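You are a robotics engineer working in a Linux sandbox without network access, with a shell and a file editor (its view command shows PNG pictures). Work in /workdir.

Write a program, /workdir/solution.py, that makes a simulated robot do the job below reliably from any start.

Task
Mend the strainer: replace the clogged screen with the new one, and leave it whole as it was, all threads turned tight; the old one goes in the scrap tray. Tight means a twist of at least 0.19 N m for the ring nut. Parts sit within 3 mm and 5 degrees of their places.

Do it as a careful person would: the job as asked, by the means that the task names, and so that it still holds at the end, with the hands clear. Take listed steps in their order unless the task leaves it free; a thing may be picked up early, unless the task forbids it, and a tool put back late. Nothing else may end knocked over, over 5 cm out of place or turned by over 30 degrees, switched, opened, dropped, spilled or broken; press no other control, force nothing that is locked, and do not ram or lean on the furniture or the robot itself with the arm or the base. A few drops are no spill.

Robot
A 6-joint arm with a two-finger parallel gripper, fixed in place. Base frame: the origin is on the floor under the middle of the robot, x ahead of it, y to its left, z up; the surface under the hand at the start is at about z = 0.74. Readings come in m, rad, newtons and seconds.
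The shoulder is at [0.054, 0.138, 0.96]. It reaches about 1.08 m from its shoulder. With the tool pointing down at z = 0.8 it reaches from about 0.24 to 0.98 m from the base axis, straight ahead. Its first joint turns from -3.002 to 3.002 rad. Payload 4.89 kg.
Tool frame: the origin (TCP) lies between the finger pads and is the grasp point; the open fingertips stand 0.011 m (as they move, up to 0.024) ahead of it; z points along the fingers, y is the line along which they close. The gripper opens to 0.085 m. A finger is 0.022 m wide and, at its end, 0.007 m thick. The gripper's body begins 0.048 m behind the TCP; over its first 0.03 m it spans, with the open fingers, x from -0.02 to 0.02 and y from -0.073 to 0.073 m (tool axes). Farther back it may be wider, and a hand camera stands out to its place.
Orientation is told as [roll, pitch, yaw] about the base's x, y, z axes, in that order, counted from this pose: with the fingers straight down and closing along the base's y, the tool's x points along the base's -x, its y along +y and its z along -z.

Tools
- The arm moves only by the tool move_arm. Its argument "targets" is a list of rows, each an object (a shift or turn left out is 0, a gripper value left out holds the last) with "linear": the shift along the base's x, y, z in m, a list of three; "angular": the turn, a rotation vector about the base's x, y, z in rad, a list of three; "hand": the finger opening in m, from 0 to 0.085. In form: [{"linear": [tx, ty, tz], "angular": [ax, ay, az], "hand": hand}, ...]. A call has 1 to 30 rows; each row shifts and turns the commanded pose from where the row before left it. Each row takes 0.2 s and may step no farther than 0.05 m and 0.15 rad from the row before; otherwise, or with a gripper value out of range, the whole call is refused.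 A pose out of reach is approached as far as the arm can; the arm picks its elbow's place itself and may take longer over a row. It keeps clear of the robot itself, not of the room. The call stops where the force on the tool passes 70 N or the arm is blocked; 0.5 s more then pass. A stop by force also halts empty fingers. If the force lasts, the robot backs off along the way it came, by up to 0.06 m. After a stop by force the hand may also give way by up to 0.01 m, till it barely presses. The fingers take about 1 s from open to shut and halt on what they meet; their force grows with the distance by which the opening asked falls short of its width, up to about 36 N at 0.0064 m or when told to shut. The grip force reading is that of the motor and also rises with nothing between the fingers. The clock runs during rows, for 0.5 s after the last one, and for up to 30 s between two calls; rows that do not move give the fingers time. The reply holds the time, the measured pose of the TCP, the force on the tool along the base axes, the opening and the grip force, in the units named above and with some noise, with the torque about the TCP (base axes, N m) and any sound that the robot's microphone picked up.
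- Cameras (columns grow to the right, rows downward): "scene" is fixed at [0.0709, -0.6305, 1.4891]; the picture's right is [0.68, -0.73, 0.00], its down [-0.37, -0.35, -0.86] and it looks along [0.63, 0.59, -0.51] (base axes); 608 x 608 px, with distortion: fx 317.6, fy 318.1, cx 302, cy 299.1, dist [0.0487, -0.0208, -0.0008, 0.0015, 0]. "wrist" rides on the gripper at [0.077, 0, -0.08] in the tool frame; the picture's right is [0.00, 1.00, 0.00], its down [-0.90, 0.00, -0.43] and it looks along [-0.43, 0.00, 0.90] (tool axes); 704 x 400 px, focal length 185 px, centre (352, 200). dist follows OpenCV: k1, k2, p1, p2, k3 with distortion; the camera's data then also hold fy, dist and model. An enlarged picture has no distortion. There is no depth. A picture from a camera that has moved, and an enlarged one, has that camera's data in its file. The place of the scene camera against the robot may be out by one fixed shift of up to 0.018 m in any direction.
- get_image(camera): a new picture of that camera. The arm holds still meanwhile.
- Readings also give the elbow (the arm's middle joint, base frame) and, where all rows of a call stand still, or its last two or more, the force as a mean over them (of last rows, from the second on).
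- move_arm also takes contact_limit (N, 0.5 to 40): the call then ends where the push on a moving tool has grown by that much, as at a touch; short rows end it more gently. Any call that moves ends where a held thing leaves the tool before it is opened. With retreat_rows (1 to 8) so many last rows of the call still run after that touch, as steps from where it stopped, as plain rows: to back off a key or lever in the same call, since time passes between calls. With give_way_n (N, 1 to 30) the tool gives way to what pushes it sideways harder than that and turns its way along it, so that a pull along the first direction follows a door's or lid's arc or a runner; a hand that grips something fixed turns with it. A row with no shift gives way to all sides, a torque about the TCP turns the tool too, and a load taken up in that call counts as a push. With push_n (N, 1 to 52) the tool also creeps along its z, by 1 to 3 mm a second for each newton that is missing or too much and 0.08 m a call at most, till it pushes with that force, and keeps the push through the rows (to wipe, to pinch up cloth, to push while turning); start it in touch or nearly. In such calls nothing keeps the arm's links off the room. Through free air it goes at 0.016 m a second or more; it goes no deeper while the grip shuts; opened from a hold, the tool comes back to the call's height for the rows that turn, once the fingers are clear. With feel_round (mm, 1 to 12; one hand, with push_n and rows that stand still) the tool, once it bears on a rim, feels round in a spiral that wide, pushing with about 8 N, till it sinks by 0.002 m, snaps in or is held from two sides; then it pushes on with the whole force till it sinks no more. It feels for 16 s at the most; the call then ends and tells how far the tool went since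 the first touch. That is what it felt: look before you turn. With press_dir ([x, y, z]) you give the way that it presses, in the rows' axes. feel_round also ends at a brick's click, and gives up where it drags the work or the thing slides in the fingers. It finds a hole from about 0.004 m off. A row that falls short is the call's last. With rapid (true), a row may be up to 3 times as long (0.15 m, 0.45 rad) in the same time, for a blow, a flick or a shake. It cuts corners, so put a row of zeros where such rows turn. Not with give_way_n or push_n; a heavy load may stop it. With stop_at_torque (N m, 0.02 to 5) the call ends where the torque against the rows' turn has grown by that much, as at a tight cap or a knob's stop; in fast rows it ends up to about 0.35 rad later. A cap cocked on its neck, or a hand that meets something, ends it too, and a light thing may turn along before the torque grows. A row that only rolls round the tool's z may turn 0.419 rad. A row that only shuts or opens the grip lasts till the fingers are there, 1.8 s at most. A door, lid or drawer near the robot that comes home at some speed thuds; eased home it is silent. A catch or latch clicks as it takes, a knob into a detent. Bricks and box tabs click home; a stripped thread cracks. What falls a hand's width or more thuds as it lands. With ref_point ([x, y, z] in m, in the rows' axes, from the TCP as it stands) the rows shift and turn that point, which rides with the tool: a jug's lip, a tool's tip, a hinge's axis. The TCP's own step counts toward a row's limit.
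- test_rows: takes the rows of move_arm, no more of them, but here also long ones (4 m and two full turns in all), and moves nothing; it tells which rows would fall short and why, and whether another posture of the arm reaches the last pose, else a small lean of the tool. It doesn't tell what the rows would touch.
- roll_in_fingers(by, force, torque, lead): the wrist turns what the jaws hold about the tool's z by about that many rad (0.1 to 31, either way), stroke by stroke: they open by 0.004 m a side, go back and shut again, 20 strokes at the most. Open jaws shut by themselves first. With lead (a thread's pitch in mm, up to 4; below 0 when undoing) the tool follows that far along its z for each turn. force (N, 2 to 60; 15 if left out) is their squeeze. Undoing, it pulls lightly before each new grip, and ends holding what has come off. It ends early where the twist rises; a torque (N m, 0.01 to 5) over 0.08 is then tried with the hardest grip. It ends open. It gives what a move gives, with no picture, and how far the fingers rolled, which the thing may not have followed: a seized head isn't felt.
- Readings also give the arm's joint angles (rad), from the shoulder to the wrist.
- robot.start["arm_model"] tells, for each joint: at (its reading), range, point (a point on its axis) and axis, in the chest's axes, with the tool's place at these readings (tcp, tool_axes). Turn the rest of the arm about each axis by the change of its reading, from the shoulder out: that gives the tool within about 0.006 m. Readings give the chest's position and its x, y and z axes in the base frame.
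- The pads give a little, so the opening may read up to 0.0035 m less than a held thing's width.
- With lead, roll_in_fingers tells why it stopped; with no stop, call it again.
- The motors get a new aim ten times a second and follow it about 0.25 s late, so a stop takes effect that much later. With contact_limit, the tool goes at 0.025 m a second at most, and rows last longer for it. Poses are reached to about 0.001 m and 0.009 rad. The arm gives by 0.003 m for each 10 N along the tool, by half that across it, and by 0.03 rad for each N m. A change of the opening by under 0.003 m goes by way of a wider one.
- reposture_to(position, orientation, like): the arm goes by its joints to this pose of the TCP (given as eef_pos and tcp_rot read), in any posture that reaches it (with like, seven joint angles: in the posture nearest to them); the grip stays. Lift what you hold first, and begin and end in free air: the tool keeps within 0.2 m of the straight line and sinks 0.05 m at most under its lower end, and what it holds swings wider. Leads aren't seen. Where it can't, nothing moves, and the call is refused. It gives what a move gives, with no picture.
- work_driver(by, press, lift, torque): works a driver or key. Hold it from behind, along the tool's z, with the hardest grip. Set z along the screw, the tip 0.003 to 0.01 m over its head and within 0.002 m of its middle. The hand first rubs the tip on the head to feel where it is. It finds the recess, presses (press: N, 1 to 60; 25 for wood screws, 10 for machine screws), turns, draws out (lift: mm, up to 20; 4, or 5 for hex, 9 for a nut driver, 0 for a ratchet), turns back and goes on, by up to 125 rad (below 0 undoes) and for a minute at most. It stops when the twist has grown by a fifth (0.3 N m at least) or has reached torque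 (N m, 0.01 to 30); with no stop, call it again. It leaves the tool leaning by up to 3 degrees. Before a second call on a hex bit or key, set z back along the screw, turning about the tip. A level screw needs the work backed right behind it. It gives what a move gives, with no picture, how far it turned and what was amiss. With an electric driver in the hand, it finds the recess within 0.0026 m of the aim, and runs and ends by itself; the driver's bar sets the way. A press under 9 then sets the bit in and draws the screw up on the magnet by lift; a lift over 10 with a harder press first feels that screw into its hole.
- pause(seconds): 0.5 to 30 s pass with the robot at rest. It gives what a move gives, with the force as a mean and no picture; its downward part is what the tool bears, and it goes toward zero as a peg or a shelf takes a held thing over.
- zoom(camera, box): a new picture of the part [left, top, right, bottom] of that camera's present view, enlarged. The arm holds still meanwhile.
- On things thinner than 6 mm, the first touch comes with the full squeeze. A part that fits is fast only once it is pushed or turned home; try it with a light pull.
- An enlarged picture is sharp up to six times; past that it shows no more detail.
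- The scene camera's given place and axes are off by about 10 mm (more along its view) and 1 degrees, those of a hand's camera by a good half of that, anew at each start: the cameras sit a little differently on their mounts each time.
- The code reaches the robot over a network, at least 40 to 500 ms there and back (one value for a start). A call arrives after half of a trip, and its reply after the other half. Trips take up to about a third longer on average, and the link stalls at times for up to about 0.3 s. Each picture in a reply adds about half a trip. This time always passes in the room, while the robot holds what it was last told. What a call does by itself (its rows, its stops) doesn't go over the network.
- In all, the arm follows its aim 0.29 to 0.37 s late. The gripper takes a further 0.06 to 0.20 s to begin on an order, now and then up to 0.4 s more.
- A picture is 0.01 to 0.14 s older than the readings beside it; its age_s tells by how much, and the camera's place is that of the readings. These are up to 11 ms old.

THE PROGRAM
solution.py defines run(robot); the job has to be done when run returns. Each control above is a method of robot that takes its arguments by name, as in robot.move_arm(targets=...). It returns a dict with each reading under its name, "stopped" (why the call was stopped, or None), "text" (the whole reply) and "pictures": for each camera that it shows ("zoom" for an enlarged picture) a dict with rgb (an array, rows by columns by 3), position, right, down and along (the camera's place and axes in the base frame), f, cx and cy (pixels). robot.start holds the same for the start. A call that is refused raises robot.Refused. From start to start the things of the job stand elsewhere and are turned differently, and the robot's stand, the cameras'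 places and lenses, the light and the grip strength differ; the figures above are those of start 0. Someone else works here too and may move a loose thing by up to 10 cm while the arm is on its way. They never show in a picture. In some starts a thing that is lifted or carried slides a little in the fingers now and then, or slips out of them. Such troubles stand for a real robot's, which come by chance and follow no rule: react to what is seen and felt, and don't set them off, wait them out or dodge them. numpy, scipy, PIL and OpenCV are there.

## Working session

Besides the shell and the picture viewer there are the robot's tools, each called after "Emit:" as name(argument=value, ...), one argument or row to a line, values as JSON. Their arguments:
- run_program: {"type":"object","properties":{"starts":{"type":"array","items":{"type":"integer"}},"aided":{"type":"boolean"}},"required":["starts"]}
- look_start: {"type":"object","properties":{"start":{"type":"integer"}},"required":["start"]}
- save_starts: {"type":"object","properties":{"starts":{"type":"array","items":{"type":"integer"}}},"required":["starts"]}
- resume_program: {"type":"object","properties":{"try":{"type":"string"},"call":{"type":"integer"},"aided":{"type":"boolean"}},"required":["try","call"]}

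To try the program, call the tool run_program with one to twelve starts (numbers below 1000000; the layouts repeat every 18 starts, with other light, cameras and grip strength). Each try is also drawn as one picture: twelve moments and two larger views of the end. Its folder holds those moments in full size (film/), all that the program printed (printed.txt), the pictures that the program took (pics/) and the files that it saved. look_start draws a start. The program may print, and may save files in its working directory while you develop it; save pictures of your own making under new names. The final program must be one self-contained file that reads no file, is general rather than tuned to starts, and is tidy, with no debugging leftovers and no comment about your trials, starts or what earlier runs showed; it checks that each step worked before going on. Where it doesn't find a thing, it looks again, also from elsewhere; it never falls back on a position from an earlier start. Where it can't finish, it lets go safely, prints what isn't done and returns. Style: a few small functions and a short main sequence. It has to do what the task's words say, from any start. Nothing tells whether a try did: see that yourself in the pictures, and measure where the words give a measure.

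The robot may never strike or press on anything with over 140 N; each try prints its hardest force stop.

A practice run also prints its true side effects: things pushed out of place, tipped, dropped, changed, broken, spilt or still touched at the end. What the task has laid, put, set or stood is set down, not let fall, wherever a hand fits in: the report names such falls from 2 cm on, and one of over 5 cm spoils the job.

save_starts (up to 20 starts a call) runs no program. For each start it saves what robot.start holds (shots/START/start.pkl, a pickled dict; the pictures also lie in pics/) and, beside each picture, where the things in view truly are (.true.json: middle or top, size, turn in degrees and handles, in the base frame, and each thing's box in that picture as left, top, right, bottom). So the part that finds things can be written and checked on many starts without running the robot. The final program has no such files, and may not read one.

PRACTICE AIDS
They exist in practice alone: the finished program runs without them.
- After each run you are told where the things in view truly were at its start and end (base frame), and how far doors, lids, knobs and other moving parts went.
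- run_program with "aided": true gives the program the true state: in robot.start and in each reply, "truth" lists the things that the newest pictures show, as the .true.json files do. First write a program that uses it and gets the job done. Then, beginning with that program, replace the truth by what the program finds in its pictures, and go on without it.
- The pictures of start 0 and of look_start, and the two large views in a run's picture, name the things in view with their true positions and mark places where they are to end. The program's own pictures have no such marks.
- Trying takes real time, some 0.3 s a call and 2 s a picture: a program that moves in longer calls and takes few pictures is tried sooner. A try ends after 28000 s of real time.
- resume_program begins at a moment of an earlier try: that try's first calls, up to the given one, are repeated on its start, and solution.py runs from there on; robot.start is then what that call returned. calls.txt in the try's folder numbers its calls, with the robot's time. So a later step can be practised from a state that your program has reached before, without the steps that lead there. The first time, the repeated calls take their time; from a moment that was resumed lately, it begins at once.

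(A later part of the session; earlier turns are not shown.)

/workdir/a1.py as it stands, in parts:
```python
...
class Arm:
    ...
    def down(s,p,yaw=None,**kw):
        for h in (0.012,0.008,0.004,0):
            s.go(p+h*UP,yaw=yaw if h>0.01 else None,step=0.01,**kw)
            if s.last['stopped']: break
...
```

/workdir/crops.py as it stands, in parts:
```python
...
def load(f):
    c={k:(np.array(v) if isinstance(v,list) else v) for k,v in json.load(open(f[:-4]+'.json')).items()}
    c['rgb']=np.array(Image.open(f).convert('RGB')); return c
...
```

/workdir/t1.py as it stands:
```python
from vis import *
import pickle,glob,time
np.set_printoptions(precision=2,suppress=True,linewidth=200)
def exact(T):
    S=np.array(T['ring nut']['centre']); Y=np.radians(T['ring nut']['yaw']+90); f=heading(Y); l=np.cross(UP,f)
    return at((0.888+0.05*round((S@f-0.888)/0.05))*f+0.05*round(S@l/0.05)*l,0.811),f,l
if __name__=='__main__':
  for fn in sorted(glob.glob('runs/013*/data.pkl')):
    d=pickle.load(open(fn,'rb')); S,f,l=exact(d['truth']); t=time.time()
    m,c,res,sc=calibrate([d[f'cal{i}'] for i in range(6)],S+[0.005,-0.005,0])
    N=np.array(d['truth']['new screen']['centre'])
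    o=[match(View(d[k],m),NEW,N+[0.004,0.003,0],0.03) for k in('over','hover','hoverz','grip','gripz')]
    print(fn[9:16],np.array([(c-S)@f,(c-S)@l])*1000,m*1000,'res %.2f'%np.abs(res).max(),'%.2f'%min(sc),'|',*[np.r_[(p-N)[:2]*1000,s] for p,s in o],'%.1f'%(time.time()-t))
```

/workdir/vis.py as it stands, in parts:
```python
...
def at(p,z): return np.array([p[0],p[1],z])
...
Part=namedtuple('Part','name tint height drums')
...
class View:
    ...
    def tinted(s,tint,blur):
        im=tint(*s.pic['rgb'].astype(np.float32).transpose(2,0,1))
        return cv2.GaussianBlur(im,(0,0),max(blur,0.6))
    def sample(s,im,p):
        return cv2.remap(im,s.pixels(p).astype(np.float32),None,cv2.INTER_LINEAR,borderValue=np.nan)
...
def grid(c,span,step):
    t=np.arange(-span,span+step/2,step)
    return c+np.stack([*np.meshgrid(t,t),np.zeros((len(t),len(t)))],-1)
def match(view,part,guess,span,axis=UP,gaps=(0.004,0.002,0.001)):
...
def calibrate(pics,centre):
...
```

View /workdir/m1.png

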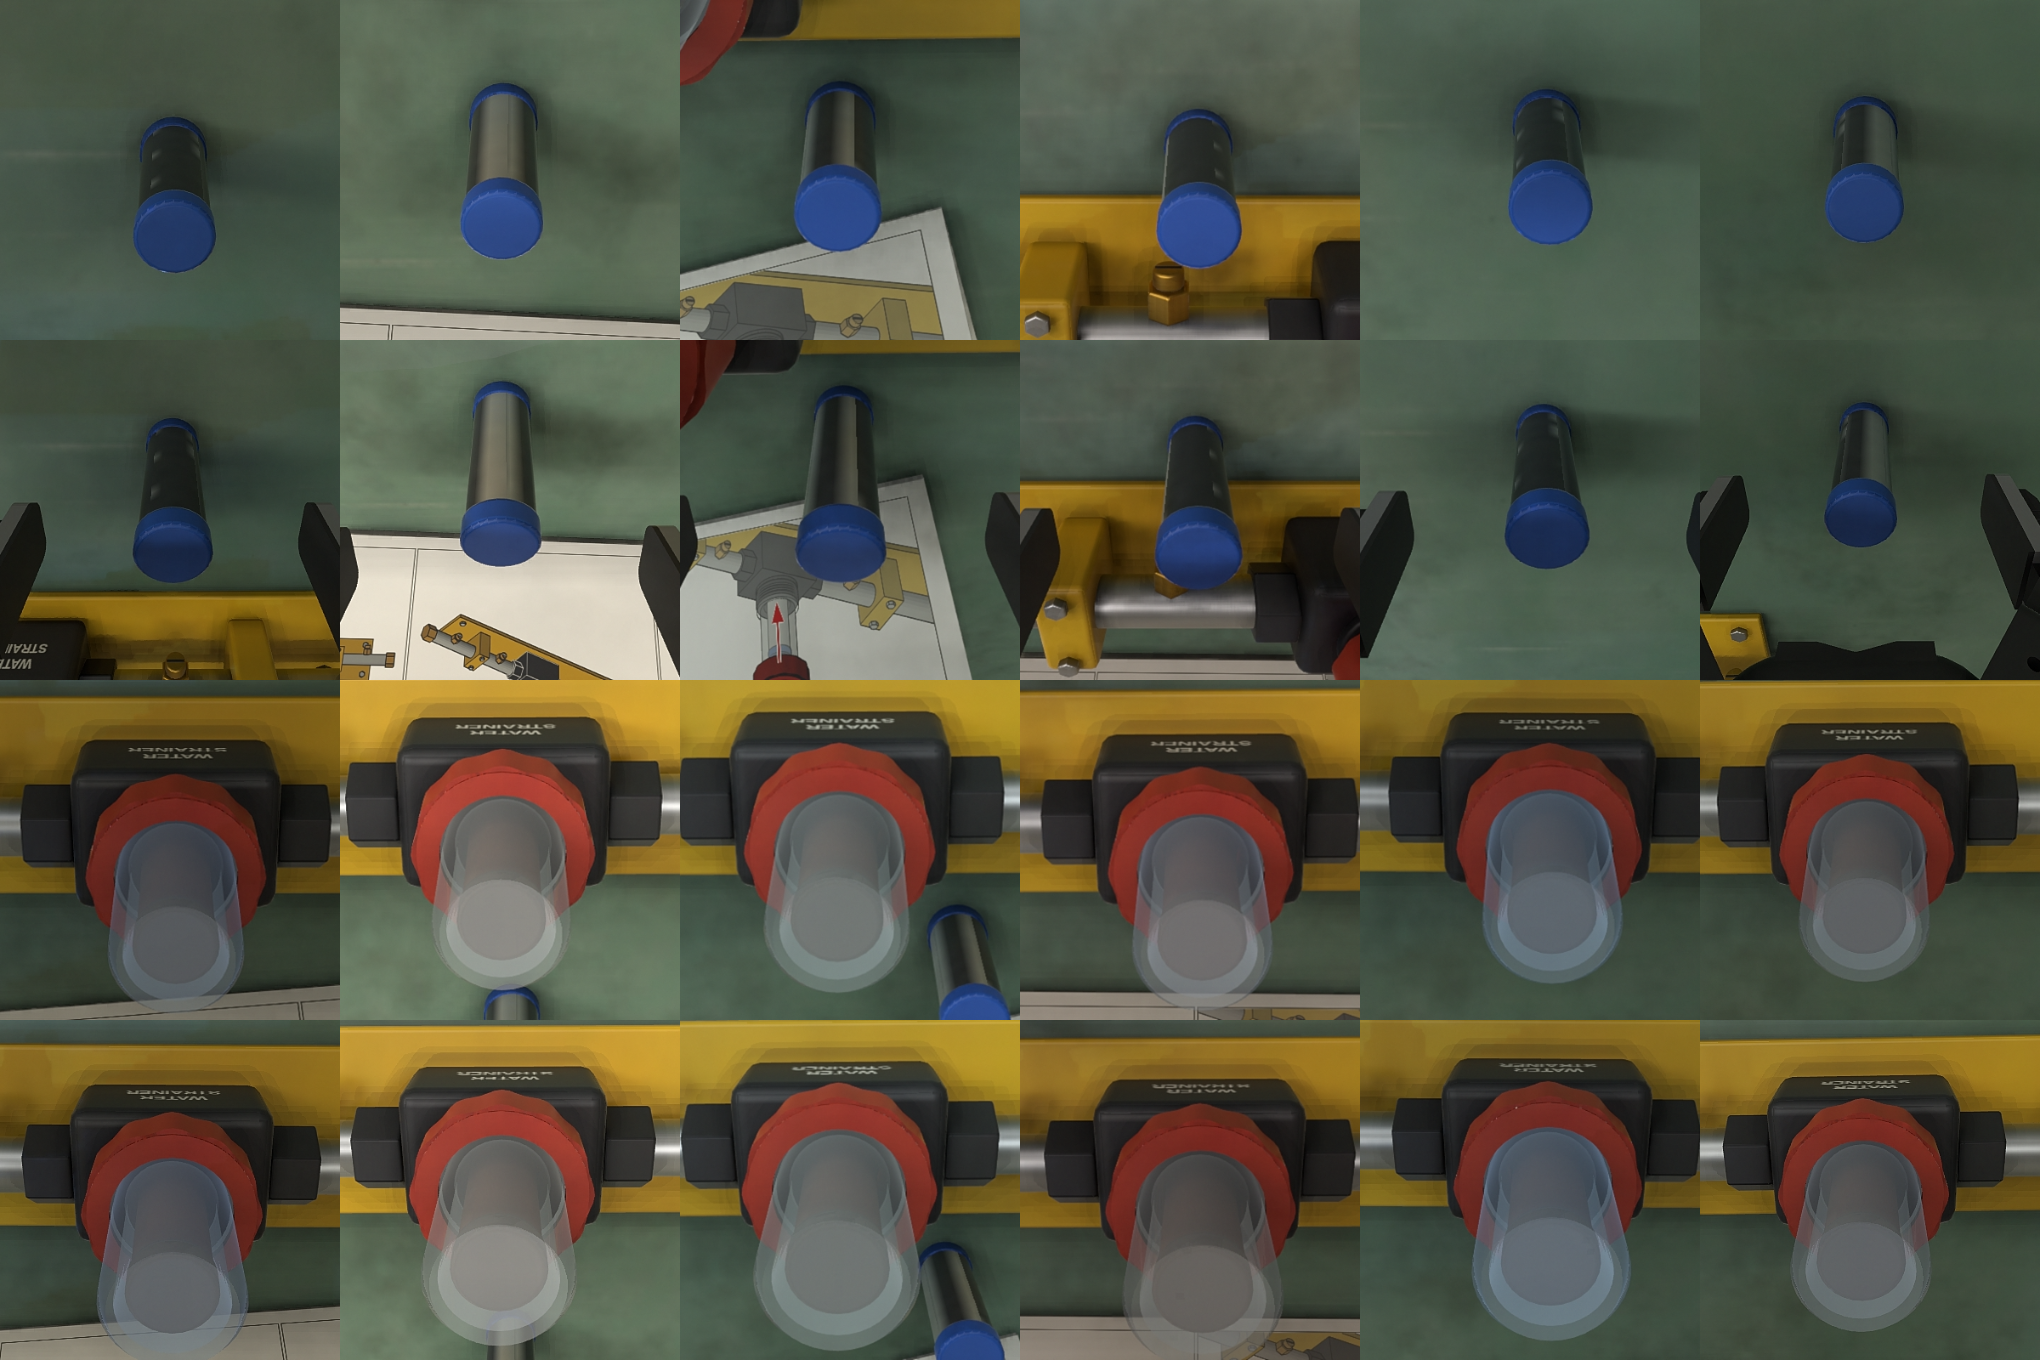

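```bash
cd /workdir && python t1.py; cat > t2.py <<'E'
import vis
from vis import *
from t1 import exact
import pickle,glob
np.set_printoptions(precision=2,suppress=True,linewidth=200)
D=[pickle.load(open(f,'rb')) for f in sorted(glob.glob('runs/013*/data.pkl'))]
for R in (0.0275,0.028,0.0285):
  for tn,tint in (('a',red),('b',lambda r,g,b:np.clip((r-1.5*g)/(r+g+b+30),0.03,0.2)/0.15)):
    vis.RING=Part('ring nut',tint,0.020,[(R,-0.010,0.010)])
    E=[]
    for d in D:
        S,f,l=exact(d['truth'])
        m,c,res,sc=calibrate([d[f'cal{i}'] for i in range(6)],S+[0.005,-0.005,0])
        N=np.array(d['truth']['new screen']['centre'])
        NEW=Part('new screen',blue,0.072,[(0.012,0.028,0.036)])
        o=[match(View(d[k],m),NEW,N,0.006)[0]-N for k in('hoverz','gripz')]
        E.append(np.r_[np.array([c-S,*o])@f,np.array([c-S,*o])@l]*1000)
    print(R,tn,np.mean(E,0),np.std(E,0),np.min(sc))
E
python t2.py
```

```text
start10 [0.02 0.75] [ 0.41 -3.67 -3.56  0.93 -0.29 -0.87] res 0.10 0.49 | [ 0.54 -0.29  0.4 ] [-0.42 -0.55  0.44] [0.06 0.56 0.66] [-0.25  0.66  0.6 ] [-0.2   0.99  0.65] 0.8
start11 [ 0.44 -0.48] [ 1.94  3.06  1.83 -0.17  2.04  6.01] res 0.14 0.48 | [ 1.23 -1.51  0.27] [ 1.18 -0.46  0.52] [1.21 0.34 0.68] [ 1.83 -0.26  0.54] [1.84 0.1  0.61] 0.8
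start12 [0.37 0.25] [ 3.37  2.31 10.48 -3.77  2.75  8.86] res 0.32 0.52 | [-1.61 -1.66  0.35] [-0.68 -0.03  0.44] [0.51 0.58 0.65] [0.34 0.37 0.55] [0.61 0.66 0.62] 0.8
start13 [ 0.23 -0.55] [-1.38 -0.81  5.09  9.18 -5.26  0.57] res 0.17 0.50 | [ 0.29 -1.39  0.41] [24.56 29.33  0.31] [ 0.53 -0.27  0.69] [ 0.33 -0.42  0.65] [ 0.37 -0.11  0.67] 0.7
start14 [ 0.32 -0.77] [-0.32 -4.35 10.51  3.98 -1.85 13.64] res 0.13 0.54 | [ 1.78 -0.57  0.38] [ 0.78 -1.53  0.41] [ 1.26 -0.16  0.65] [ 1.28 -0.9   0.57] [ 1.2  -0.36  0.63] 0.9
start15 [0.06 0.81] [ 2.35  0.24  0.4   3.48 -6.27  3.45] res 0.13 0.49 | [ 0.13 -0.03  0.43] [-0.34 -1.05  0.4 ] [-0.08  0.26  0.64] [-0.16 -0.19  0.57] [-0.17  0.2   0.63] 0.8
start17 [0.31 0.43] [-3.7   3.48  2.97 -6.57 -4.22 -4.11] res 0.17 0.51 | [15.05 38.12  0.  ] [ 0.33 -0.8   0.43] [0.57 0.58 0.65] [0.74 1.13 0.59] [0.79 1.57 0.65] 0.7
start2/ [-0.64  0.03] [  3.91   1.27 -15.51  -4.05  -4.86   7.39] res 0.14 0.48 | [-0.   -1.67  0.55] [-1.15 -2.42  0.43] [-1.   -1.23  0.66] [-0.77 -1.77  0.6 ] [-0.72 -1.33  0.66] 0.8
start4/ [0.49 0.26] [ 5.93 -0.18  0.68  6.5   0.7  -2.63] res 0.19 0.50 | [ 0.05 -0.34  0.36] [22.23 25.48  0.21] [0.31 0.66 0.63] [0.69 1.01 0.59] [0.72 1.28 0.64] 0.7
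start6/ [-0.81  0.02] [ 2.2  -2.65  8.26 -3.4   6.01 -3.45] res 0.10 0.48 | [ 0.04 -2.77  0.32] [-0.5  -1.72  0.43] [-0.28 -0.66  0.65] [-0.6  -0.75  0.58] [-0.65 -0.51  0.61] 0.7
start7/ [0.22 0.29] [ 0.11  4.84  3.27  5.17  6.79 -9.  ] res 0.29 0.50 | [ 0.79 -1.01  0.42] [ 0.22 -0.73  0.37] [0.39 0.56 0.63] [ 0.17 -0.02  0.59] [0.14 0.29 0.65] 0.7
start9/ [ 0.31 -0.6 ] [-0.82 -2.4   7.93  7.27 -5.88 -9.65] res 0.09 0.49 | [23.34 20.44  0.26] [18.87 25.92  0.29] [ 1.12 -0.25  0.67] [ 1.09 -0.23  0.62] [ 1.02 -0.02  0.66] 0.8
0.0275 a [ 0.13  0.61  0.75  0.01 -0.14 -0.06] [0.42 0.76 0.95 0.5  0.5  0.68] 0.43869590270185643
0.0275 b [ 0.17  0.55  0.78 -0.04 -0.17 -0.05] [0.41 0.75 0.94 0.52 0.51 0.68] 0.3309304847126993
0.028 a [ 0.11  0.13 -0.07  0.03 -0.15 -0.02] [0.4  0.71 0.88 0.51 0.5  0.68] 0.4890170249216081
0.028 b [ 0.1  -0.06 -0.16 -0.02 -0.17 -0.01] [0.41 0.74 0.87 0.51 0.51 0.67] 0.34593289643132435
0.0285 a [ 0.14 -0.3  -0.71  0.05 -0.14  0.  ] [0.4  0.72 0.87 0.51 0.51 0.68] 0.4851475438751437
0.0285 b [ 0.05 -0.72 -1.18 -0.03 -0.17  0.02] [0.42 0.74 0.85 0.51 0.51 0.68] 0.3450982839934562
```

```bash
cd /workdir && cat > t3.py <<'E'
from vis import *
from t1 import exact
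import pickle,glob
np.set_printoptions(precision=3,suppress=True,linewidth=200)
D=[pickle.load(open(f,'rb')) for f in sorted(glob.glob('runs/013*/data.pkl'))]
out=[]
for d in D:
    S,f,l=exact(d['truth'])
    v=View(d['over']); g=grid(at(S,0.75),0.5,0.004)
    def sq(r,g,b): return (g-np.sqrt((r+8)*(b+8))+8)/(g+8)
    a=v.sample(v.tinted(lambda r,g,b:(g-(r+b)/2)/(r+g+b+30),1),g)
    b=v.sample(v.tinted(lambda r,g,b:(g-r)/(r+g+b+30),1),g)
    c=v.sample(v.tinted(lambda r,g,b:(g-b)/(r+g+b+30),1),g)
    out.append(np.vstack([cv2.applyColorMap(np.uint8(np.clip(np.nan_to_num(x)/0.1*128+128,0,255)),cv2.COLORMAP_JET) for x in (a,b)]))
cv2.imwrite('m1.png',np.vstack([np.hstack(out[:6]),np.hstack(out[6:])]))
E
python t3.py
```

```text
(no output)
```

View /workdir/m1.png

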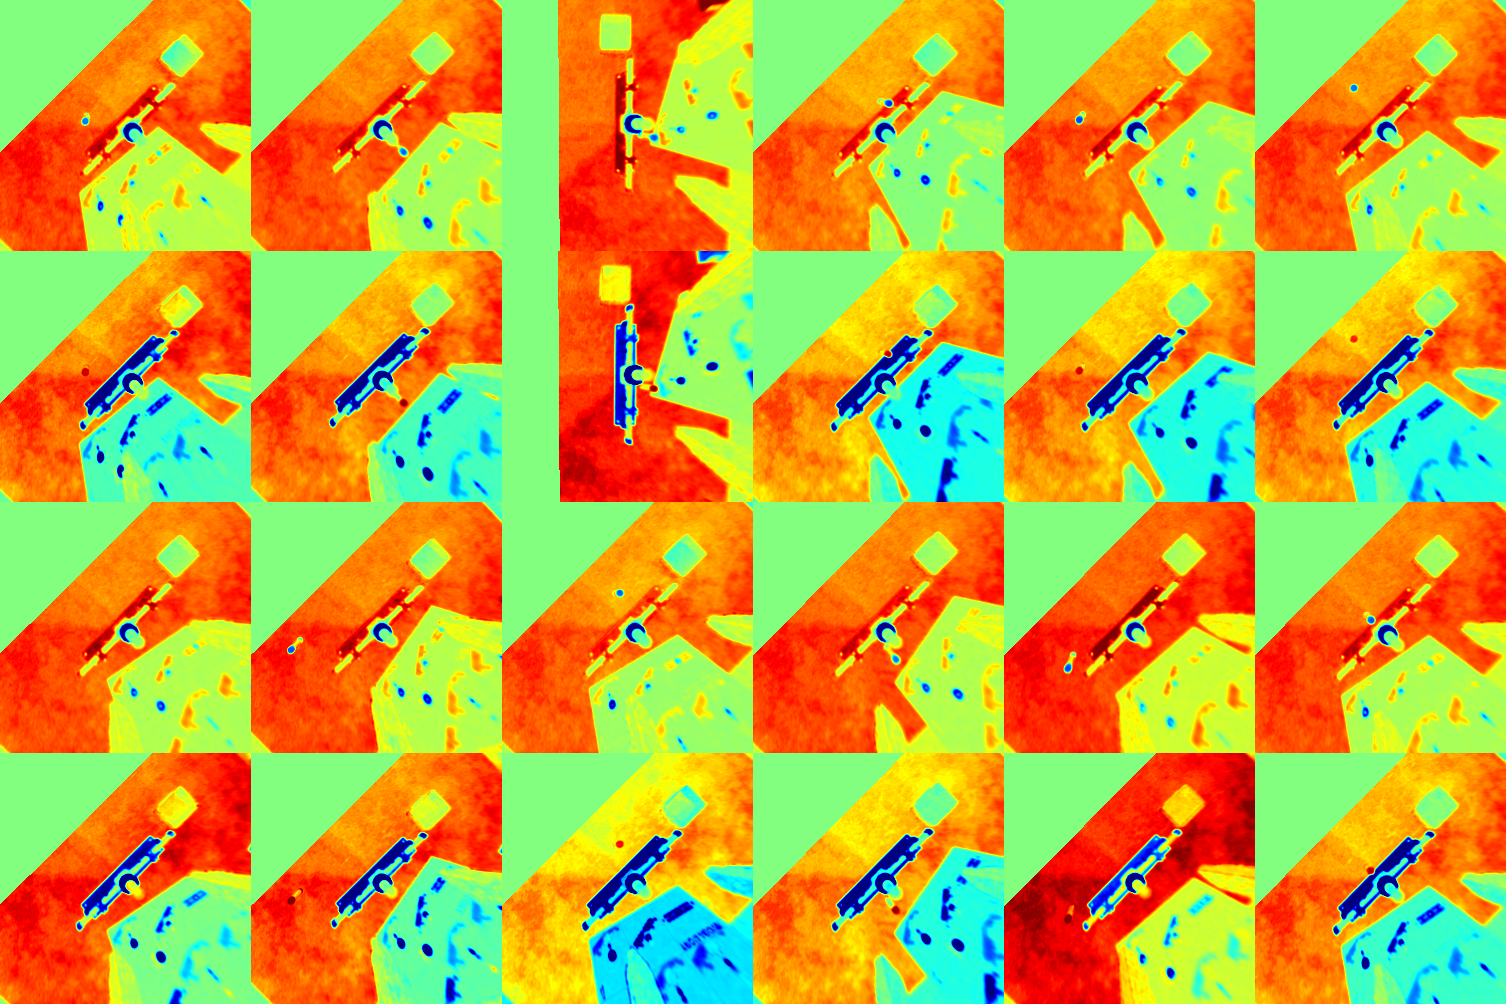

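```bash
cd /workdir && cat tab.py && python tab.py 2>&1 | head -30; grep -h -A3 "^undo\|^do" runs/009_start1/printed.txt | cut -c1-420; python -c "
import pickle
d=pickle.load(open('shots/0/start.pkl','rb')); print(d.keys()); print(d['pictures']['wrist'].keys())"
```

```text
import pickle,json,numpy as np,sys,glob,os
for s in sorted(map(int,os.listdir('shots'))):
    d=pickle.load(open(f'shots/{s}/start.pkl','rb'))
    t={}
    for c in('scene','wrist'):
        for x in json.load(open(f'shots/{s}/pics/000_{c}.true.json'))['things']: t[x['name']]=x
    print(s,d['eef_pos'],d['tcp_rot'],d['arm_model']['point'][1],d['chest position'],d['pictures']['scene']['position'],d['pictures']['wrist']['f'],d['pictures']['wrist']['rgb'].shape, d['pictures']['wrist'].get('dist'))
    for n,x in t.items(): print('    ',n,x.get('centre',x.get('top')),x['size'],x['yaw'],x.get('foot_top_z'))
0 [0.5382, 0.1554, 1.1114] [0.0, 0.0, 0.0] [0.0539, 0.1379, 0.0] [-0.0, 0.0, 0.96] [ 0.0709 -0.6305  1.4891] 184.6 (400, 704, 3) None
     new screen [0.456, 0.656, 0.776] [0.024, 0.024, 0.072] 133.0 [0.74, 0.812]
     strainer bowl [0.663, 0.522, 0.844] [0.046, 0.046, 0.064] -45.0 [0.812, 0.876]
     ring nut [0.663, 0.522, 0.811] [0.057, 0.057, 0.02] -45.0 [0.801, 0.821]
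     clogged screen [0.663, 0.522, 0.832] [0.024, 0.024, 0.072] -45.0 [0.796, 0.868]
     scrap tray [0.868, 0.246, 0.744] [0.124, 0.104] -45.0 None
1 [0.5533, 0.0891, 1.0541] [0.0, 0.0, 0.0] [0.0726, 0.1374, 0.0] [0.0, 0.0, 0.9601] [ 0.0742 -0.4822  1.3322] 184.6 (400, 704, 3) None
     new screen [0.523, 0.464, 0.776] [0.024, 0.024, 0.072] -163.0 [0.74, 0.812]
     strainer bowl [0.663, 0.522, 0.844] [0.046, 0.046, 0.064] -45.0 [0.812, 0.876]
     ring nut [0.663, 0.522, 0.811] [0.057, 0.057, 0.02] -45.0 [0.801, 0.821]
     clogged screen [0.663, 0.522, 0.832] [0.024, 0.024, 0.072] -45.0 [0.796, 0.868]
     scrap tray [0.868, 0.246, 0.744] [0.124, 0.104] -45.0 None
2 [0.5594, 0.0335, 1.0652] [0.0, 0.0, 0.0] [0.088, 0.1351, 0.0] [-0.0001, 0.0, 0.96] [ 0.0653 -0.4707  1.3443] 184.6 (400, 704, 3) None
     new screen [0.306, 0.692, 0.776] [0.024, 0.024, 0.072] 136.0 [0.74, 0.812]
     strainer bowl [0.628, 0.628, 0.844] [0.046, 0.046, 0.064] -45.0 [0.812, 0.876]
     ring nut [0.628, 0.628, 0.811] [0.057, 0.057, 0.02] -45.0 [0.801, 0.821]
     clogged screen [0.628, 0.628, 0.832] [0.024, 0.024, 0.072] -45.0 [0.796, 0.868]
     scrap tray [0.833, 0.352, 0.744] [0.124, 0.104] -45.0 None
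3 [0.4881, 0.4011, 1.0722] [0.0, 0.0, 0.0] [-0.0089, 0.1196, 0.0] [-0.0, 0.0, 0.96] [ 0.2296 -0.6184  1.3441] 184.6 (400, 704, 3) None
     new screen [0.327, 0.75, 0.776] [0.024, 0.024, 0.072] 33.0 [0.74, 0.812]
     strainer bowl [0.593, 0.663, 0.844] [0.046, 0.046, 0.064] -45.0 [0.812, 0.876]
     ring nut [0.593, 0.663, 0.811] [0.057, 0.057, 0.02] -45.0 [0.801, 0.821]
     clogged screen [0.593, 0.663, 0.832] [0.024, 0.024, 0.072] -45.0 [0.796, 0.868]
     scrap tray [0.798, 0.387, 0.755] [0.13, 0.11, 0.03] -45.0 [0.74, 0.77]
4 [0.4315, 0.425, 1.1083] [0.0, 0.0, 0.0] [-0.0193, 0.1129, 0.0] [0.0, -0.0, 0.9599] [ 0.0602 -0.469   1.3406] 184.6 (400, 704, 3) None
     new screen [0.399, 0.459, 0.776] [0.024, 0.024, 0.072] -89.0 [0.74, 0.812]
     strainer bowl [0.451, 0.593, 0.844] [0.046, 0.046, 0.064] -45.0 [0.812, 0.876]
     ring nut [0.451, 0.593, 0.811] [0.057, 0.057, 0.02] -45.0 [0.801, 0.821]
     clogged screen [0.451, 0.593, 0.832] [0.024, 0.024, 0.072] -45.0 [0.796, 0.868]
     scrap tray [0.656, 0.317, 0.755] [0.13, 0.11, 0.03] -45.0 [0.74, 0.77]
undo 81.3 [0.6632, 0.5216, 0.839] [-0.013, -0.004, -3.04] F [0.08, -0.75, -0.9] M [-0.02, -0.03, -0.03] 0.0707 0.1  
['fingers rolled: -11.886', 'strokes: 6']
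  T ring nut [0.663, 0.522, 0.817] -83.0 0 rel [ -0.2   0.4 -22. ]
undo 129.2 [0.6635, 0.5216, 0.8488] [-0.018, -0.003, -3.039] F [-1.1, 0.6, -0.5] M [-0.01, 0.02, -0.01] 0.0569 41.5 it has come off its thread and is still held 
['fingers rolled: -9.425', 'strokes: 4', 'stopped: it has come off its thread and is still held']
  T ring nut [0.663, 0.522, 0.826] 97.0 2 rel [ -0.5   0.4 -22.8]
  T ring nut [0.663, 0.522, 0.897] 97.0 2 rel [ -1.    0.2 -23.2]
--
do 413.8 [0.6633, 0.5219, 0.8342] [0.001, -0.011, -1.991] F [-0.43, 0.27, -0.45] M [0.01, 0.02, 0.0] 0.0697 0.0  
['fingers rolled: 18.5', 'strokes: 7']
  T ring nut [0.663, 0.522, 0.811] -13.0 0 rel [ -0.3   0.1 -23.2]
do 437.0 [0.6631, 0.5218, 0.8352] [0.005, 0.005, 0.819] F [-0.26, 0.06, 0.12] M [-0.01, -0.01, -0.02] 0.0697 0.0 the twist at the wrist rose to the torque asked for 
['fingers rolled: 0.314', 'strokes: 2', 'stopped: the twist at the wrist rose to the torque asked for']
  T ring nut [0.663, 0.522, 0.811] -33.0 0 rel [ -0.1   0.2 -24.2]
hand 439.8 [0.6631, 0.5218, 0.8352] [0.005, 0.005, 0.819] F [-0.05, 0.03, 0.17] M [0.0, -0.03, -0.01] 0.0847 0.1  
dict_keys(['stopped', 'text', 'time_s', 'eef_pos', 'tcp_rot', 'contact_force', 'moment', 'gripper_width', 'gripper_force', 'joint angles', 'elbow', 'chest position', 'chest axes', 'pictures', 'arm_model'])
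dict_keys(['position', 'right', 'down', 'along', 'f', 'cx', 'cy', 'age_s', 'rgb'])
```

```bash
cd /workdir && cat > main.py <<'E'
"""Mend the strainer: ring nut and bowl off, clogged screen to the scrap tray, new screen in,
bowl on, ring nut tight.  Everything is found with the wrist camera.  Units: m, rad, N."""
from collections import namedtuple

import cv2
import numpy as np
from scipy.optimize import least_squares
from scipy.spatial.transform import Rotation

UP = np.array([0.0, 0.0, 1.0])
STILL = {"linear": [0, 0, 0]}
BENCH = 0.74
TRAY_FLOOR = BENCH + 0.004
TRAVEL = BENCH + 0.20       # at this height a held part clears the strainer
LOOKOUT = BENCH + 0.32      # at this height the hand clears the leaflet too
UPRIGHT_REACH = 0.90        # farther from the base than this the hand has to lean outward
OPEN = 0.085
PITCH_MM = 3
TWIST = 0.3                 # N m; the ring nut is tight from 0.19 on

# Places to look from: ahead of the strainer, to its left (and height, turn of the hand).
LOOKOUTS = [(-0.18, 0), (-0.1, 0.2), (-0.1, -0.2), (-0.32, 0), (-0.04, 0.08)]
CLOSE_VIEWS = [(-0.04, 0, 0.28, 0), (-0.05, 0.12, 0.19, 0), (0, 0.04, 0.19, 1.5),
               (0, 0, 0.18, 0), (0, -0.04, 0.19, -1.5), (-0.05, -0.12, 0.19, 0)]
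GRIP_TURNS = [0, 0, 0.7, -0.7, 0, 1.3]   # of the hand, in one attempt at a step after another


class Mishap(Exception):
    """A step did not work out."""


def at(point, z):
    return np.array([point[0], point[1], z])


def heading(angle):
    return np.array([np.cos(angle), np.sin(angle), 0.0])


def apart(a, b):
    return np.hypot(a[0] - b[0], a[1] - b[1])


def lean_for(*points):
    reach = max(np.hypot(p[0], p[1]) for p in points)
    return float(np.clip((reach - UPRIGHT_REACH) / 0.3, 0, 0.45))


# ---------------------------------------------------------------- seeing

# Tints, each scaled so that a step of 1 is a clear edge.
def red(r, g, b):
    return (r - 1.5 * g) / (r + g + b + 30) / 0.25


def blue(r, g, b):
    return (b - np.maximum(r, g)) / (r + g + b + 30) / 0.15


def brown(r, g, b):
    return (r - g) / (r + g + b + 30) / 0.08


def yellow(r, g, b):
    return (np.minimum(r, g) - b) / (r + g + b + 30) / 0.2


def green(r, g, b):
    return (g - (r + b) / 2) / (r + g + b + 30) / 0.05


def milky(r, g, b):
    return np.log(b + 15) / 0.08


# grip: height of the TCP over the part's middle; seat: height of that middle in the strainer;
# drums: the cylinders (radius, from, to) that show the tint; sure: the least score of a match.
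Part = namedtuple("Part", "name width height grip seat tint drums sure")
RING = Part("ring nut", 0.057, 0.020, 0.020, BENCH + 0.071, red, [(0.028, -0.010, 0.010)], 0.4)
BOWL = Part("bowl", 0.038, 0.064, 0.016, BENCH + 0.104, milky,
            [(0.023, -0.032, -0.028), (0.019, -0.032, 0.032), (0.016, 0.028, 0.032)], 0.4)
OLD = Part("clogged screen", 0.024, 0.072, 0.029, BENCH + 0.092, brown, [(0.012, -0.036, 0.036)], 0.4)
NEW = Part("new screen", 0.024, 0.072, 0.029, BENCH + 0.092, blue, [(0.012, 0.028, 0.036)], 0.6)
THREAD = 0.009              # how far the ring nut travels on its thread


class View:
    """A picture, with the camera's place corrected by how it sits on its mount."""

    def __init__(self, picture, mount):
        given = np.column_stack([picture["right"], picture["down"], picture["along"]])
        self.picture = picture
        self.eye = picture["position"] + given @ mount[:3]
        self.axes = given @ Rotation.from_rotvec(mount[3:]).as_matrix()

    def pixels(self, points):
        rays = (points - self.eye) @ self.axes
        flat = rays[..., :2] / np.maximum(rays[..., 2:], 1e-3)
        return flat * self.picture["f"] + [self.picture["cx"], self.picture["cy"]]

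    def scale(self, point):
        """Pixels to the metre at the point."""
        return self.picture["f"] / np.linalg.norm(point - self.eye)

    def tinted(self, tint, blur=0.6):
        image = tint(*self.picture["rgb"].astype(np.float32).transpose(2, 0, 1))
        return cv2.GaussianBlur(image, (0, 0), max(blur, 0.6))

    def sample(self, image, points):
        return cv2.remap(image, self.pixels(points).astype(np.float32), None, cv2.INTER_LINEAR,
                         borderValue=np.nan)

    def plan(self, tint, points):
        return self.sample(self.tinted(tint), points)


def grid(centre, span, step):
    ticks = np.arange(-span, span + step / 2, step)
    x, y = np.meshgrid(ticks, ticks)
    return centre + np.stack([x, y, 0 * x], -1)


def blobs(mask, points):
    """The points of each patch in a mask, largest patch first."""
    count, labels, stats, _ = cv2.connectedComponentsWithStats(mask.astype(np.uint8))
    order = 1 + np.argsort(-stats[1:, cv2.CC_STAT_AREA])
    return [points[labels == i] for i in order[:12]]


def find_strainer(view):
    """The red ring nut over the long yellow plate: its middle, and the heading across the plate."""
    step = 0.004
    points = grid(at(view.eye, RING.seat), 0.9, step)
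    for ring in blobs(view.plan(red, points) > 0.4, points):
        if not 0.0005 < len(ring) * step ** 2 < 0.006:
            continue
        around = grid(at(ring.mean(0), BENCH + 0.01), 0.28, step)
        mask = cv2.morphologyEx(np.uint8(view.plan(yellow, around) > 0.7), cv2.MORPH_CLOSE, np.ones((9, 9)))
        for plate in blobs(mask, around)[:2]:
            spread, axes = np.linalg.eigh(np.cov(plate[:, :2].T, bias=True))
            if spread[1] > max(0.07 ** 2, 9 * spread[0]) and apart(plate.mean(0), ring.mean(0)) < 0.1:
                across = axes[:, 0] * np.sign(axes[:, 0] @ ring[0, :2])
                return ring.mean(0), np.arctan2(across[1], across[0])
    return None


def bare_bench(view, points):
    greenness = np.nan_to_num(view.plan(green, points))
    level = np.median(np.append(greenness[greenness > 0.6], 1))
    return (greenness > 0.55 * level) & (view.plan(yellow, points) < 0.6)


def find_tray(view, strainer):
    """The middle of the grey, tray-sized patch on the bench, or None."""
    step = 0.004
    points = grid(at(strainer, BENCH + 0.02), 0.65, step)
    grey = ~bare_bench(view, points) & (np.abs(view.plan(yellow, points)) < 0.5)
    disc = cv2.getStructuringElement(cv2.MORPH_ELLIPSE, (19, 19))
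    for patch in blobs(cv2.morphologyEx(np.uint8(grey), cv2.MORPH_OPEN, disc), points):
        sides = cv2.minAreaRect(patch[:, :2].astype(np.float32))[1]
        if 0.095 < min(sides) and max(sides) < 0.17 and len(patch) * step ** 2 > 0.8 * sides[0] * sides[1]:
            return patch.mean(0)
    return None


def find_room(view, wish):
    """A spot near the wished one with bare bench all round it, or None."""
    step = 0.005
    points = grid(at(wish, BENCH), 0.35, step)
    clear = cv2.distanceTransform(np.uint8(bare_bench(view, points)), cv2.DIST_L2, 5) * step
    clear[np.linalg.norm(points[..., :2], axis=-1) > UPRIGHT_REACH - 0.1] = 0
    merit = np.minimum(clear, 0.11) - 0.2 * np.linalg.norm(points - at(wish, BENCH), axis=-1)
    best = np.unravel_index(merit.argmax(), merit.shape)
    return points[best] if clear[best] > 0.06 else None


def outline_score(view, image, part, centres, gap):
    """For the part standing at each centre, the mean step of the tint across its outline."""
    def edge(offsets, outward):
        points = centres[:, None] + offsets
        inside, outside = (view.sample(image, points + s * gap * outward) for s in (-1, 1))
        return np.nan_to_num(np.tanh(inside - outside))

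    radial = np.array([heading(a) for a in np.linspace(0, 2 * np.pi, 36, endpoint=False)])
    eye = view.eye - centres
    across = eye * [1, 1, 0]
    far = np.linalg.norm(across, axis=1, keepdims=True) + 1e-9
    total = length = 0
    for radius, low, high in part.drums:
        facing = eye @ radial.T > radius
        for level, sign in ((low, -1), (high, 1)):
            rim = (facing ^ ((eye[:, 2:] - level) * sign > 0)) * 2 * np.pi * radius / len(radial)
            total += (rim * edge(radius * radial + level * UP, radial + 0.5 * sign * UP)).sum(1)
            length += rim.sum(1)
        cos = np.minimum(radius / far, 1)
        sin = np.sqrt(1 - cos ** 2)
        flank = (high - low) * (sin * far)[:, 0] / np.linalg.norm(eye, axis=1)
        for sign in (-1, 1):
            normal = ((cos * across + sign * sin * np.cross(UP, across)) / far)[:, None]
            total += flank * edge(radius * normal + np.linspace(low, high, 10)[1:-1, None] * UP, normal).mean(1)
            length += flank
    return total / length


def match(view, part, centre, span):
    """Where, within span of centre and at its height, the part's outline fits best, and how well."""
    for gap, step in ((0.004, 0.003), (0.002, 0.0005), (0.001, 0.00025)):
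        image = view.tinted(part.tint, 0.6 * gap * view.scale(centre))
        centres = grid(centre, span, step).reshape(-1, 3)
        scores = np.concatenate([outline_score(view, image, part, batch, gap)
                                 for batch in np.array_split(centres, len(centres) // 2000 + 1)])
        peak = np.linalg.norm(centres - centres[scores.argmax()], axis=1) < 2 * gap
        weights = (np.maximum(scores - 0.95 * scores.max(), 0) + 1e-12) * peak
        centre, span = weights @ centres / weights.sum(), gap
    return centre, scores.max()


def calibrate(pictures, centre):
    """The camera's mount and the ring nut's middle that make all pictures of the nut agree."""
    def misses(x):
        middle = at(x[6:], centre[2])
        errors = [(View(v.picture, x[:6]).pixels(middle) - pixel) / v.scale(middle) for v, pixel in seen]
        return np.r_[np.ravel(errors) / 0.0003, x[:3] / 0.006, x[3:6] / 0.012]

    mount = np.zeros(6)
    for span in (0.025, 0.005):
        views = [View(picture, mount) for picture in pictures]
        seen = [(view, view.pixels(match(view, RING, centre, span)[0])) for view in views]
        fit = least_squares(misses, np.r_[mount, centre[:2]], loss="soft_l1", x_scale=0.001)
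        mount, centre = fit.x[:6], at(fit.x[6:], centre[2])
    if np.abs(fit.fun).max() > 5:
        raise Mishap("the pictures of the ring nut disagree")
    return mount, centre


# ---------------------------------------------------------------- moving

class Arm:
    def __init__(self, robot):
        self.robot = robot
        self.now = robot.start
        self.mount = np.zeros(6)
        self.held = None

    @property
    def position(self):
        return np.array(self.now["eef_pos"])

    @property
    def attitude(self):
        """Roll, pitch and yaw, the yaw counted through full turns of the wrist."""
        roll, pitch, yaw = self.now["tcp_rot"]
        joints = self.now["joint angles"]
        return np.array([roll, pitch, yaw + 2 * np.pi * round((joints[0] - joints[6] - yaw) / (2 * np.pi))])

    def has(self, part):
        return abs(self.now["gripper_width"] - part.width) < 0.0045

    def go(self, point, yaw=None, lean=0.0, step=0.04, **touch):
        """Move in a straight line.  With a contact_limit, tells whether the hand touched something."""
        start, shift = self.attitude, point - self.position
        end = start if yaw is None else np.array([0, -lean, yaw])
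        count = 1 + int(max(np.linalg.norm(shift) / step, np.abs(end - start).sum() / 0.14))
        path = Rotation.from_euler("xyz", np.linspace(start, end, count + 1))
        rows = [{"linear": (shift / count).tolist(), "angular": turn.tolist()}
                for turn in (path[1:] * path[:-1].inv()).as_rotvec()] + [STILL]
        for first in range(0, len(rows), 30):
            self.now = self.robot.move_arm(targets=rows[first:first + 30], **touch)
            if self.held and not self.has(self.held):
                raise Mishap(f"the {self.held.name} has left the fingers")
            if self.now["stopped"] and not touch:
                raise Mishap(f"the arm was stopped: {self.now['stopped']}")
            if self.now["stopped"]:
                return True
        return False

    def rise(self, height=TRAVEL):
        if self.position[2] < height - 0.005:
            self.go(at(self.position, height), step=0.02)

    def travel(self, point, yaw, lean=0.0):
        """Up, across and down."""
        self.rise(max(point[2], TRAVEL))
        self.go(at(point, self.position[2]), yaw, lean)
        self.go(point, yaw, lean)

    def lower(self, point, force=4):
        """Come down in short stages, each taking out the error of the last; tells of a touch."""
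        for z in np.arange(point[2], self.position[2] - 0.002, 0.008)[::-1]:
            if self.go(at(point, z), step=0.002, contact_limit=force):
                return True
        return False

    def fingers(self, width):
        self.held = None
        self.now = self.robot.move_arm(targets=[{"hand": min(width, OPEN)}, STILL, STILL])

    def grip(self, part):
        self.fingers(0)
        if not self.has(part):
            raise Mishap(f"the fingers did not close on the {part.name}")
        self.held = part

    def roll(self, angle, **limit):
        """Turn the ring nut; returns why the turning stopped, or an empty string."""
        self.held = None
        self.now = self.robot.roll_in_fingers(by=angle, force=20, lead=PITCH_MM * int(np.sign(angle)), **limit)
        return self.now["stopped"] or ""

    def look(self, point=None, radius=0.06):
        """A view from the wrist, enlarged round the point if there is one and it is in sight."""
        view = View(self.robot.get_image(camera="wrist")["pictures"]["wrist"], self.mount)
        if point is None:
            return view
        middle, half = view.pixels(point), radius * view.scale(point)
        box = np.clip([middle - half, middle + half], 0, view.picture["rgb"].shape[1::-1]).astype(int)
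        if np.min(box[1] - box[0]) < half:
            return view
        return View(self.robot.zoom(camera="wrist", box=box.ravel().tolist())["pictures"]["zoom"], self.mount)


# ---------------------------------------------------------------- the job

class Job:
    def __init__(self, robot):
        self.arm = Arm(robot)
        self.axis = self.yaw = None     # of the strainer; the yaw faces it across its pipe
        self.fitted = {"ring nut", "bowl", "clogged screen"}
        self.places = {}                # where parts were last seen or left on the bench
        self.room = None                # a free spot for the part in hand
        self.turn = self.lean = 0.0

    def beside(self, ahead, left, z):
        return at(self.axis + ahead * heading(self.yaw) + left * heading(self.yaw + np.pi / 2), z)

    def search(self, name, finder):
        """Look over the bench from one place after another till the finder has something."""
        for ahead, left in LOOKOUTS:
            self.arm.travel(self.beside(ahead, left, LOOKOUT), self.yaw, 0.15)
            found = finder(self.arm.look())
            if found is not None:
                return found
        raise Mishap(f"found no {name}")

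    def spot(self, part, guess, span=0.015):
        """The part's middle, if a close look shows it near the guess."""
        centre, score = match(self.arm.look(guess), part, guess, span)
        return centre if score > part.sure else None

    def seek(self, part):
        middle = at(self.axis, BENCH + part.height / 2)
        self.places[part.name] = self.search(
            part.name, lambda view: self.spot(part, match(view, part, middle, 0.5)[0]))

    def seek_room(self):
        self.room = self.search("free spot", lambda view: find_room(view, self.beside(-0.16, 0, BENCH)))

    def seek_tray(self):
        return self.search("scrap tray", lambda view: find_tray(view, self.axis))

    def sight_strainer(self):
        arm = self.arm
        arm.fingers(OPEN)
        stands = [arm.position] + [0.45 * heading(angle) for angle in (0, 0.7, -0.7)]
        for stand in stands:
            for turn in (0, 0.8, -0.8):
                arm.travel(at(stand, LOOKOUT + 0.04), np.arctan2(stand[1], stand[0]) + turn, 0.45)
                found = find_strainer(arm.look())
                if found:
                    return found
        raise Mishap("found no strainer")

    def survey(self):
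        self.axis, self.yaw = self.sight_strainer()
        self.axis, self.yaw = self.search("strainer", find_strainer)
        pictures = []
        for ahead, left, height, turn in CLOSE_VIEWS:
            self.arm.travel(self.beside(ahead, left, BENCH + height), self.yaw + turn + self.turn / 4)
            pictures.append(self.arm.look(self.axis).picture)
        self.arm.mount, self.axis = calibrate(pictures, self.axis)
        self.seek(NEW)

    def unscrew(self):
        for _ in range(4):
            if "come off" in self.arm.roll(-25):
                return self.arm.grip(RING)
        raise Mishap("the ring nut does not come off")

    def take_out(self, part):
        arm = self.arm
        arm.fingers(part.width + 0.035)
        arm.travel(at(self.axis, TRAVEL), self.yaw, self.lean)
        arm.go(at(self.axis, BENCH + 0.17))
        self.fitted.discard(part.name)
        if arm.lower(at(self.axis, part.seat + part.grip)) and arm.position[2] > part.seat + part.grip + 0.01:
            raise Mishap(f"something is in the way of the {part.name}")
        arm.grip(part)
        self.fitted.add(part.name)
        if part is RING:
            self.unscrew()

    def approach(self, part, centre):
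        """Bring the fingers round a standing part, looking at every stage; None if it is gone."""
        arm = self.arm
        arm.travel(at(centre, TRAVEL), self.yaw + self.turn, self.lean)
        centre = self.spot(part, centre, 0.03)
        if centre is not None:
            arm.go(at(centre, arm.position[2]))
            if arm.go(centre + (part.height / 2 + 0.035) * UP, step=0.005, contact_limit=4):
                raise Mishap(f"something is in the way of the {part.name}")
            centre = self.spot(part, centre, 0.006)
        if centre is not None:
            if arm.lower(centre + part.grip * UP):
                raise Mishap(f"something is in the way of the {part.name}")
            centre = self.spot(part, centre, 0.004)
        return centre

    def pick_up(self, part):
        self.arm.fingers(part.width + 0.035)
        for _ in range(4):
            if part.name not in self.places:
                self.seek(part)
            centre = self.places.pop(part.name)
            self.lean = lean_for(centre)
            centre = self.approach(part, centre)
            if centre is not None:
                self.arm.go(centre + part.grip * UP, step=0.002)
                self.places[part.name] = self.room = centre
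                return self.arm.grip(part)
        raise Mishap(f"lost sight of the {part.name}")

    def take(self, part):
        """Lift the part out of the strainer or off the bench."""
        if part.name in self.fitted:
            self.seek_room()
            self.take_out(part)
        else:
            self.fitted.add(part.name)
            self.pick_up(part)
            self.fitted.discard(part.name)
        if self.arm.go(at(self.arm.position, TRAVEL), step=0.005, contact_limit=10):
            raise Mishap(f"the {part.name} does not lift freely")

    def touch_down(self, part, middle, slack=0.008):
        """Lower the held part till it bears, which has to be with its middle at the given point."""
        height = middle[2] + part.grip
        touched = self.arm.lower(at(middle, height - slack))
        if not touched or self.arm.position[2] > height + slack:
            raise Mishap(f"the {part.name} did not come to rest where it should")

    def release(self):
        self.arm.fingers(self.arm.now["gripper_width"] + 0.025)
        self.arm.rise()

    def set_down(self, part, spot):
        middle = spot + part.height / 2 * UP
        self.arm.travel(at(spot, TRAVEL), self.yaw, self.lean)
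        self.arm.go(middle + (part.grip + 0.03) * UP, step=0.005, contact_limit=4)
        self.touch_down(part, middle, 0.012)
        self.fitted.discard(part.name)
        self.places[part.name] = middle
        self.release()

    def remove(self, part):
        self.lean = 0.0
        self.take(part)
        self.set_down(part, at(self.room, BENCH))

    def scrap(self):
        tray = self.seek_tray()
        self.lean = lean_for(tray)
        self.take(OLD)
        self.set_down(OLD, at(tray, TRAY_FLOOR))
        centre = self.spot(OLD, self.places[OLD.name])
        if centre is None or apart(centre, self.seek_tray()) > 0.045:
            raise Mishap("the clogged screen is not in the tray")

    def insert(self, part, rest):
        self.take(part)
        self.arm.travel(at(self.axis, TRAVEL), self.yaw, self.lean)
        self.touch_down(part, at(self.axis, rest))
        self.fitted.add(part.name)

    def confirm(self, part):
        """Seen from the side, a part that stands too high looks off the strainer's axis."""
        self.arm.travel(self.beside(-0.05, 0.12, TRAVEL), self.yaw)
        centre = self.spot(part, at(self.axis, part.seat))
        if centre is None or apart(centre, self.axis) > 0.0025:
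            raise Mishap(f"the {part.name} is not seated")

    def fit_screen(self):
        self.insert(NEW, NEW.seat)
        self.release()
        self.confirm(NEW)

    def fit_bowl(self):
        """The bowl sits loose, so a second grip from the other side centres it."""
        self.insert(BOWL, BOWL.seat)
        self.arm.fingers(OPEN)
        self.arm.go(at(self.axis, BOWL.seat + BOWL.grip + 0.008), self.yaw + np.pi / 2)
        self.arm.lower(at(self.axis, BOWL.seat + BOWL.grip))
        self.arm.grip(BOWL)
        self.release()

    def fit_ring(self):
        arm = self.arm
        self.insert(RING, RING.seat + THREAD)
        stop = arm.roll(2 * np.pi * THREAD * 1000 / PITCH_MM, torque=TWIST)
        for _ in range(3):
            if not stop:
                arm.go(at(self.axis, RING.seat + RING.grip + 0.002), step=0.002, contact_limit=4)
                stop = arm.roll(4, torque=TWIST)
        arm.fingers(OPEN)
        if "rose to the torque" not in stop:
            raise Mishap("the ring nut did not come tight")
        self.confirm(RING)

    def let_go(self):
        """Stand whatever is in the hand on the bench, open the fingers and draw back."""
        arm = self.arm
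        try:
            if arm.held and arm.has(arm.held):
                self.set_down(arm.held, at(self.room, BENCH))
        except Mishap as mishap:
            print(f"While letting go: {mishap}")
        arm.fingers(arm.now["gripper_width"] + 0.025)
        arm.go(at(arm.position, max(arm.position[2], TRAVEL)), step=0.005, contact_limit=15)

    def attempt(self, name, step):
        for self.turn in GRIP_TURNS:
            try:
                step()
                return True
            except (Mishap, self.arm.robot.Refused) as mishap:
                print(f"{name}: {mishap}")
                self.let_go()
        return False


def run(robot):
    job = Job(robot)
    steps = [("find the strainer and the new screen", job.survey),
             ("take the ring nut off", lambda: job.remove(RING)),
             ("take the bowl off", lambda: job.remove(BOWL)),
             ("put the clogged screen in the scrap tray", job.scrap),
             ("fit the new screen", job.fit_screen),
             ("fit the bowl", job.fit_bowl),
             ("screw the ring nut on tight", job.fit_ring)]
    while steps and job.attempt(*steps[0]):
        steps.pop(0)
    print("Not done: " + "; ".join(name for name, _ in steps) if steps else "The strainer is mended.")
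E
cat > t4.py <<'E'
from main import *
from t1 import exact
import pickle,glob,time
np.set_printoptions(precision=2,suppress=True,linewidth=200)
for fn in sorted(glob.glob('runs/013*/data.pkl')):
    d=pickle.load(open(fn,'rb')); S,f,l=exact(d['truth']); t=time.time(); Y=np.arctan2(f[1],f[0])
    o=[]
    for k in('survey','over'):
        r=find_strainer(View(d[k],np.zeros(6)))
        o.append(None if r is None else np.r_[(r[0]-S)@f*1000,(r[0]-S)@l*1000,np.degrees(r[1]-Y)].round())
    m,c=calibrate([d[f'cal{i}'] for i in range(6)],r[0])
    v=View(d['over'],m); T=find_tray(v,c); R=find_room(v,c-0.16*f)
    N=np.array(d['truth']['new screen']['centre'])
    p,s=match(v,NEW,at(c,0.776),0.5)
    print(fn[9:16],*o,(c-S)*1000,None if T is None else ((T-d['truth']['scrap tray']['centre'])*1000).round(),None if R is None else np.array([(R-S)@f,(R-S)@l]),((p-N)*1000).round(),'%.2f'%s,np.array([match(View(d[k],m),NEW,N,0.03)[1] for k in('hoverz','gripz')]),'%.1f'%(time.time()-t))
E
python t4.py
```

```text
start10 [-13.   2.   0.] [-8. -1. -0.] [-0.5   0.59  0.  ] [ 8. -1.  5.] [-0.16 -0.03] [ 0. -0. -0.] 0.63 [0.89 0.89] 3.6
start11 [-21.  -5.   0.] [-16.  -5.   0.] [ 0.66 -0.01 -0.  ] [ 8. -5.  5.] [-0.16 -0.  ] [ 1. -2.  0.] 0.51 [0.91 0.81] 3.8
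start12 [-28.  -9.  -1.] [-18.  -5.   1.] [ 0.41  0.23 -0.  ] [ 2. -8.  5.] [-0.16  0.  ] [-2. -1. -0.] 0.48 [0.9  0.85] 3.6
start13 [-8.  2. -0.] [-9.  1.  1.] [ 0.5  -0.28  0.  ] [ 7. -5.  5.] [-0.16 -0.  ] [ 0. -1.  0.] 0.74 [0.97 0.95] 3.5Traceback (most recent call last):
  File "/workdir/t4.py", line 15, in <module>
    print(fn[9:16],*o,(c-S)*1000,None if T is None else ((T-d['truth']['scrap tray']['centre'])*1000).round(),None if R is None else np.array([(R-S)@f,(R-S)@l]),((p-N)*1000).round(),'%.2f'%s,np.array([match(View(d[k],m),NEW,N,0.03)[1] for k in('hoverz','gripz')]),'%.1f'%(time.time()-t))
                                                            ~~~~~~~~~~~~~~~~~~~~~~~~^^^^^^^^^^
KeyError: 'centre'
```

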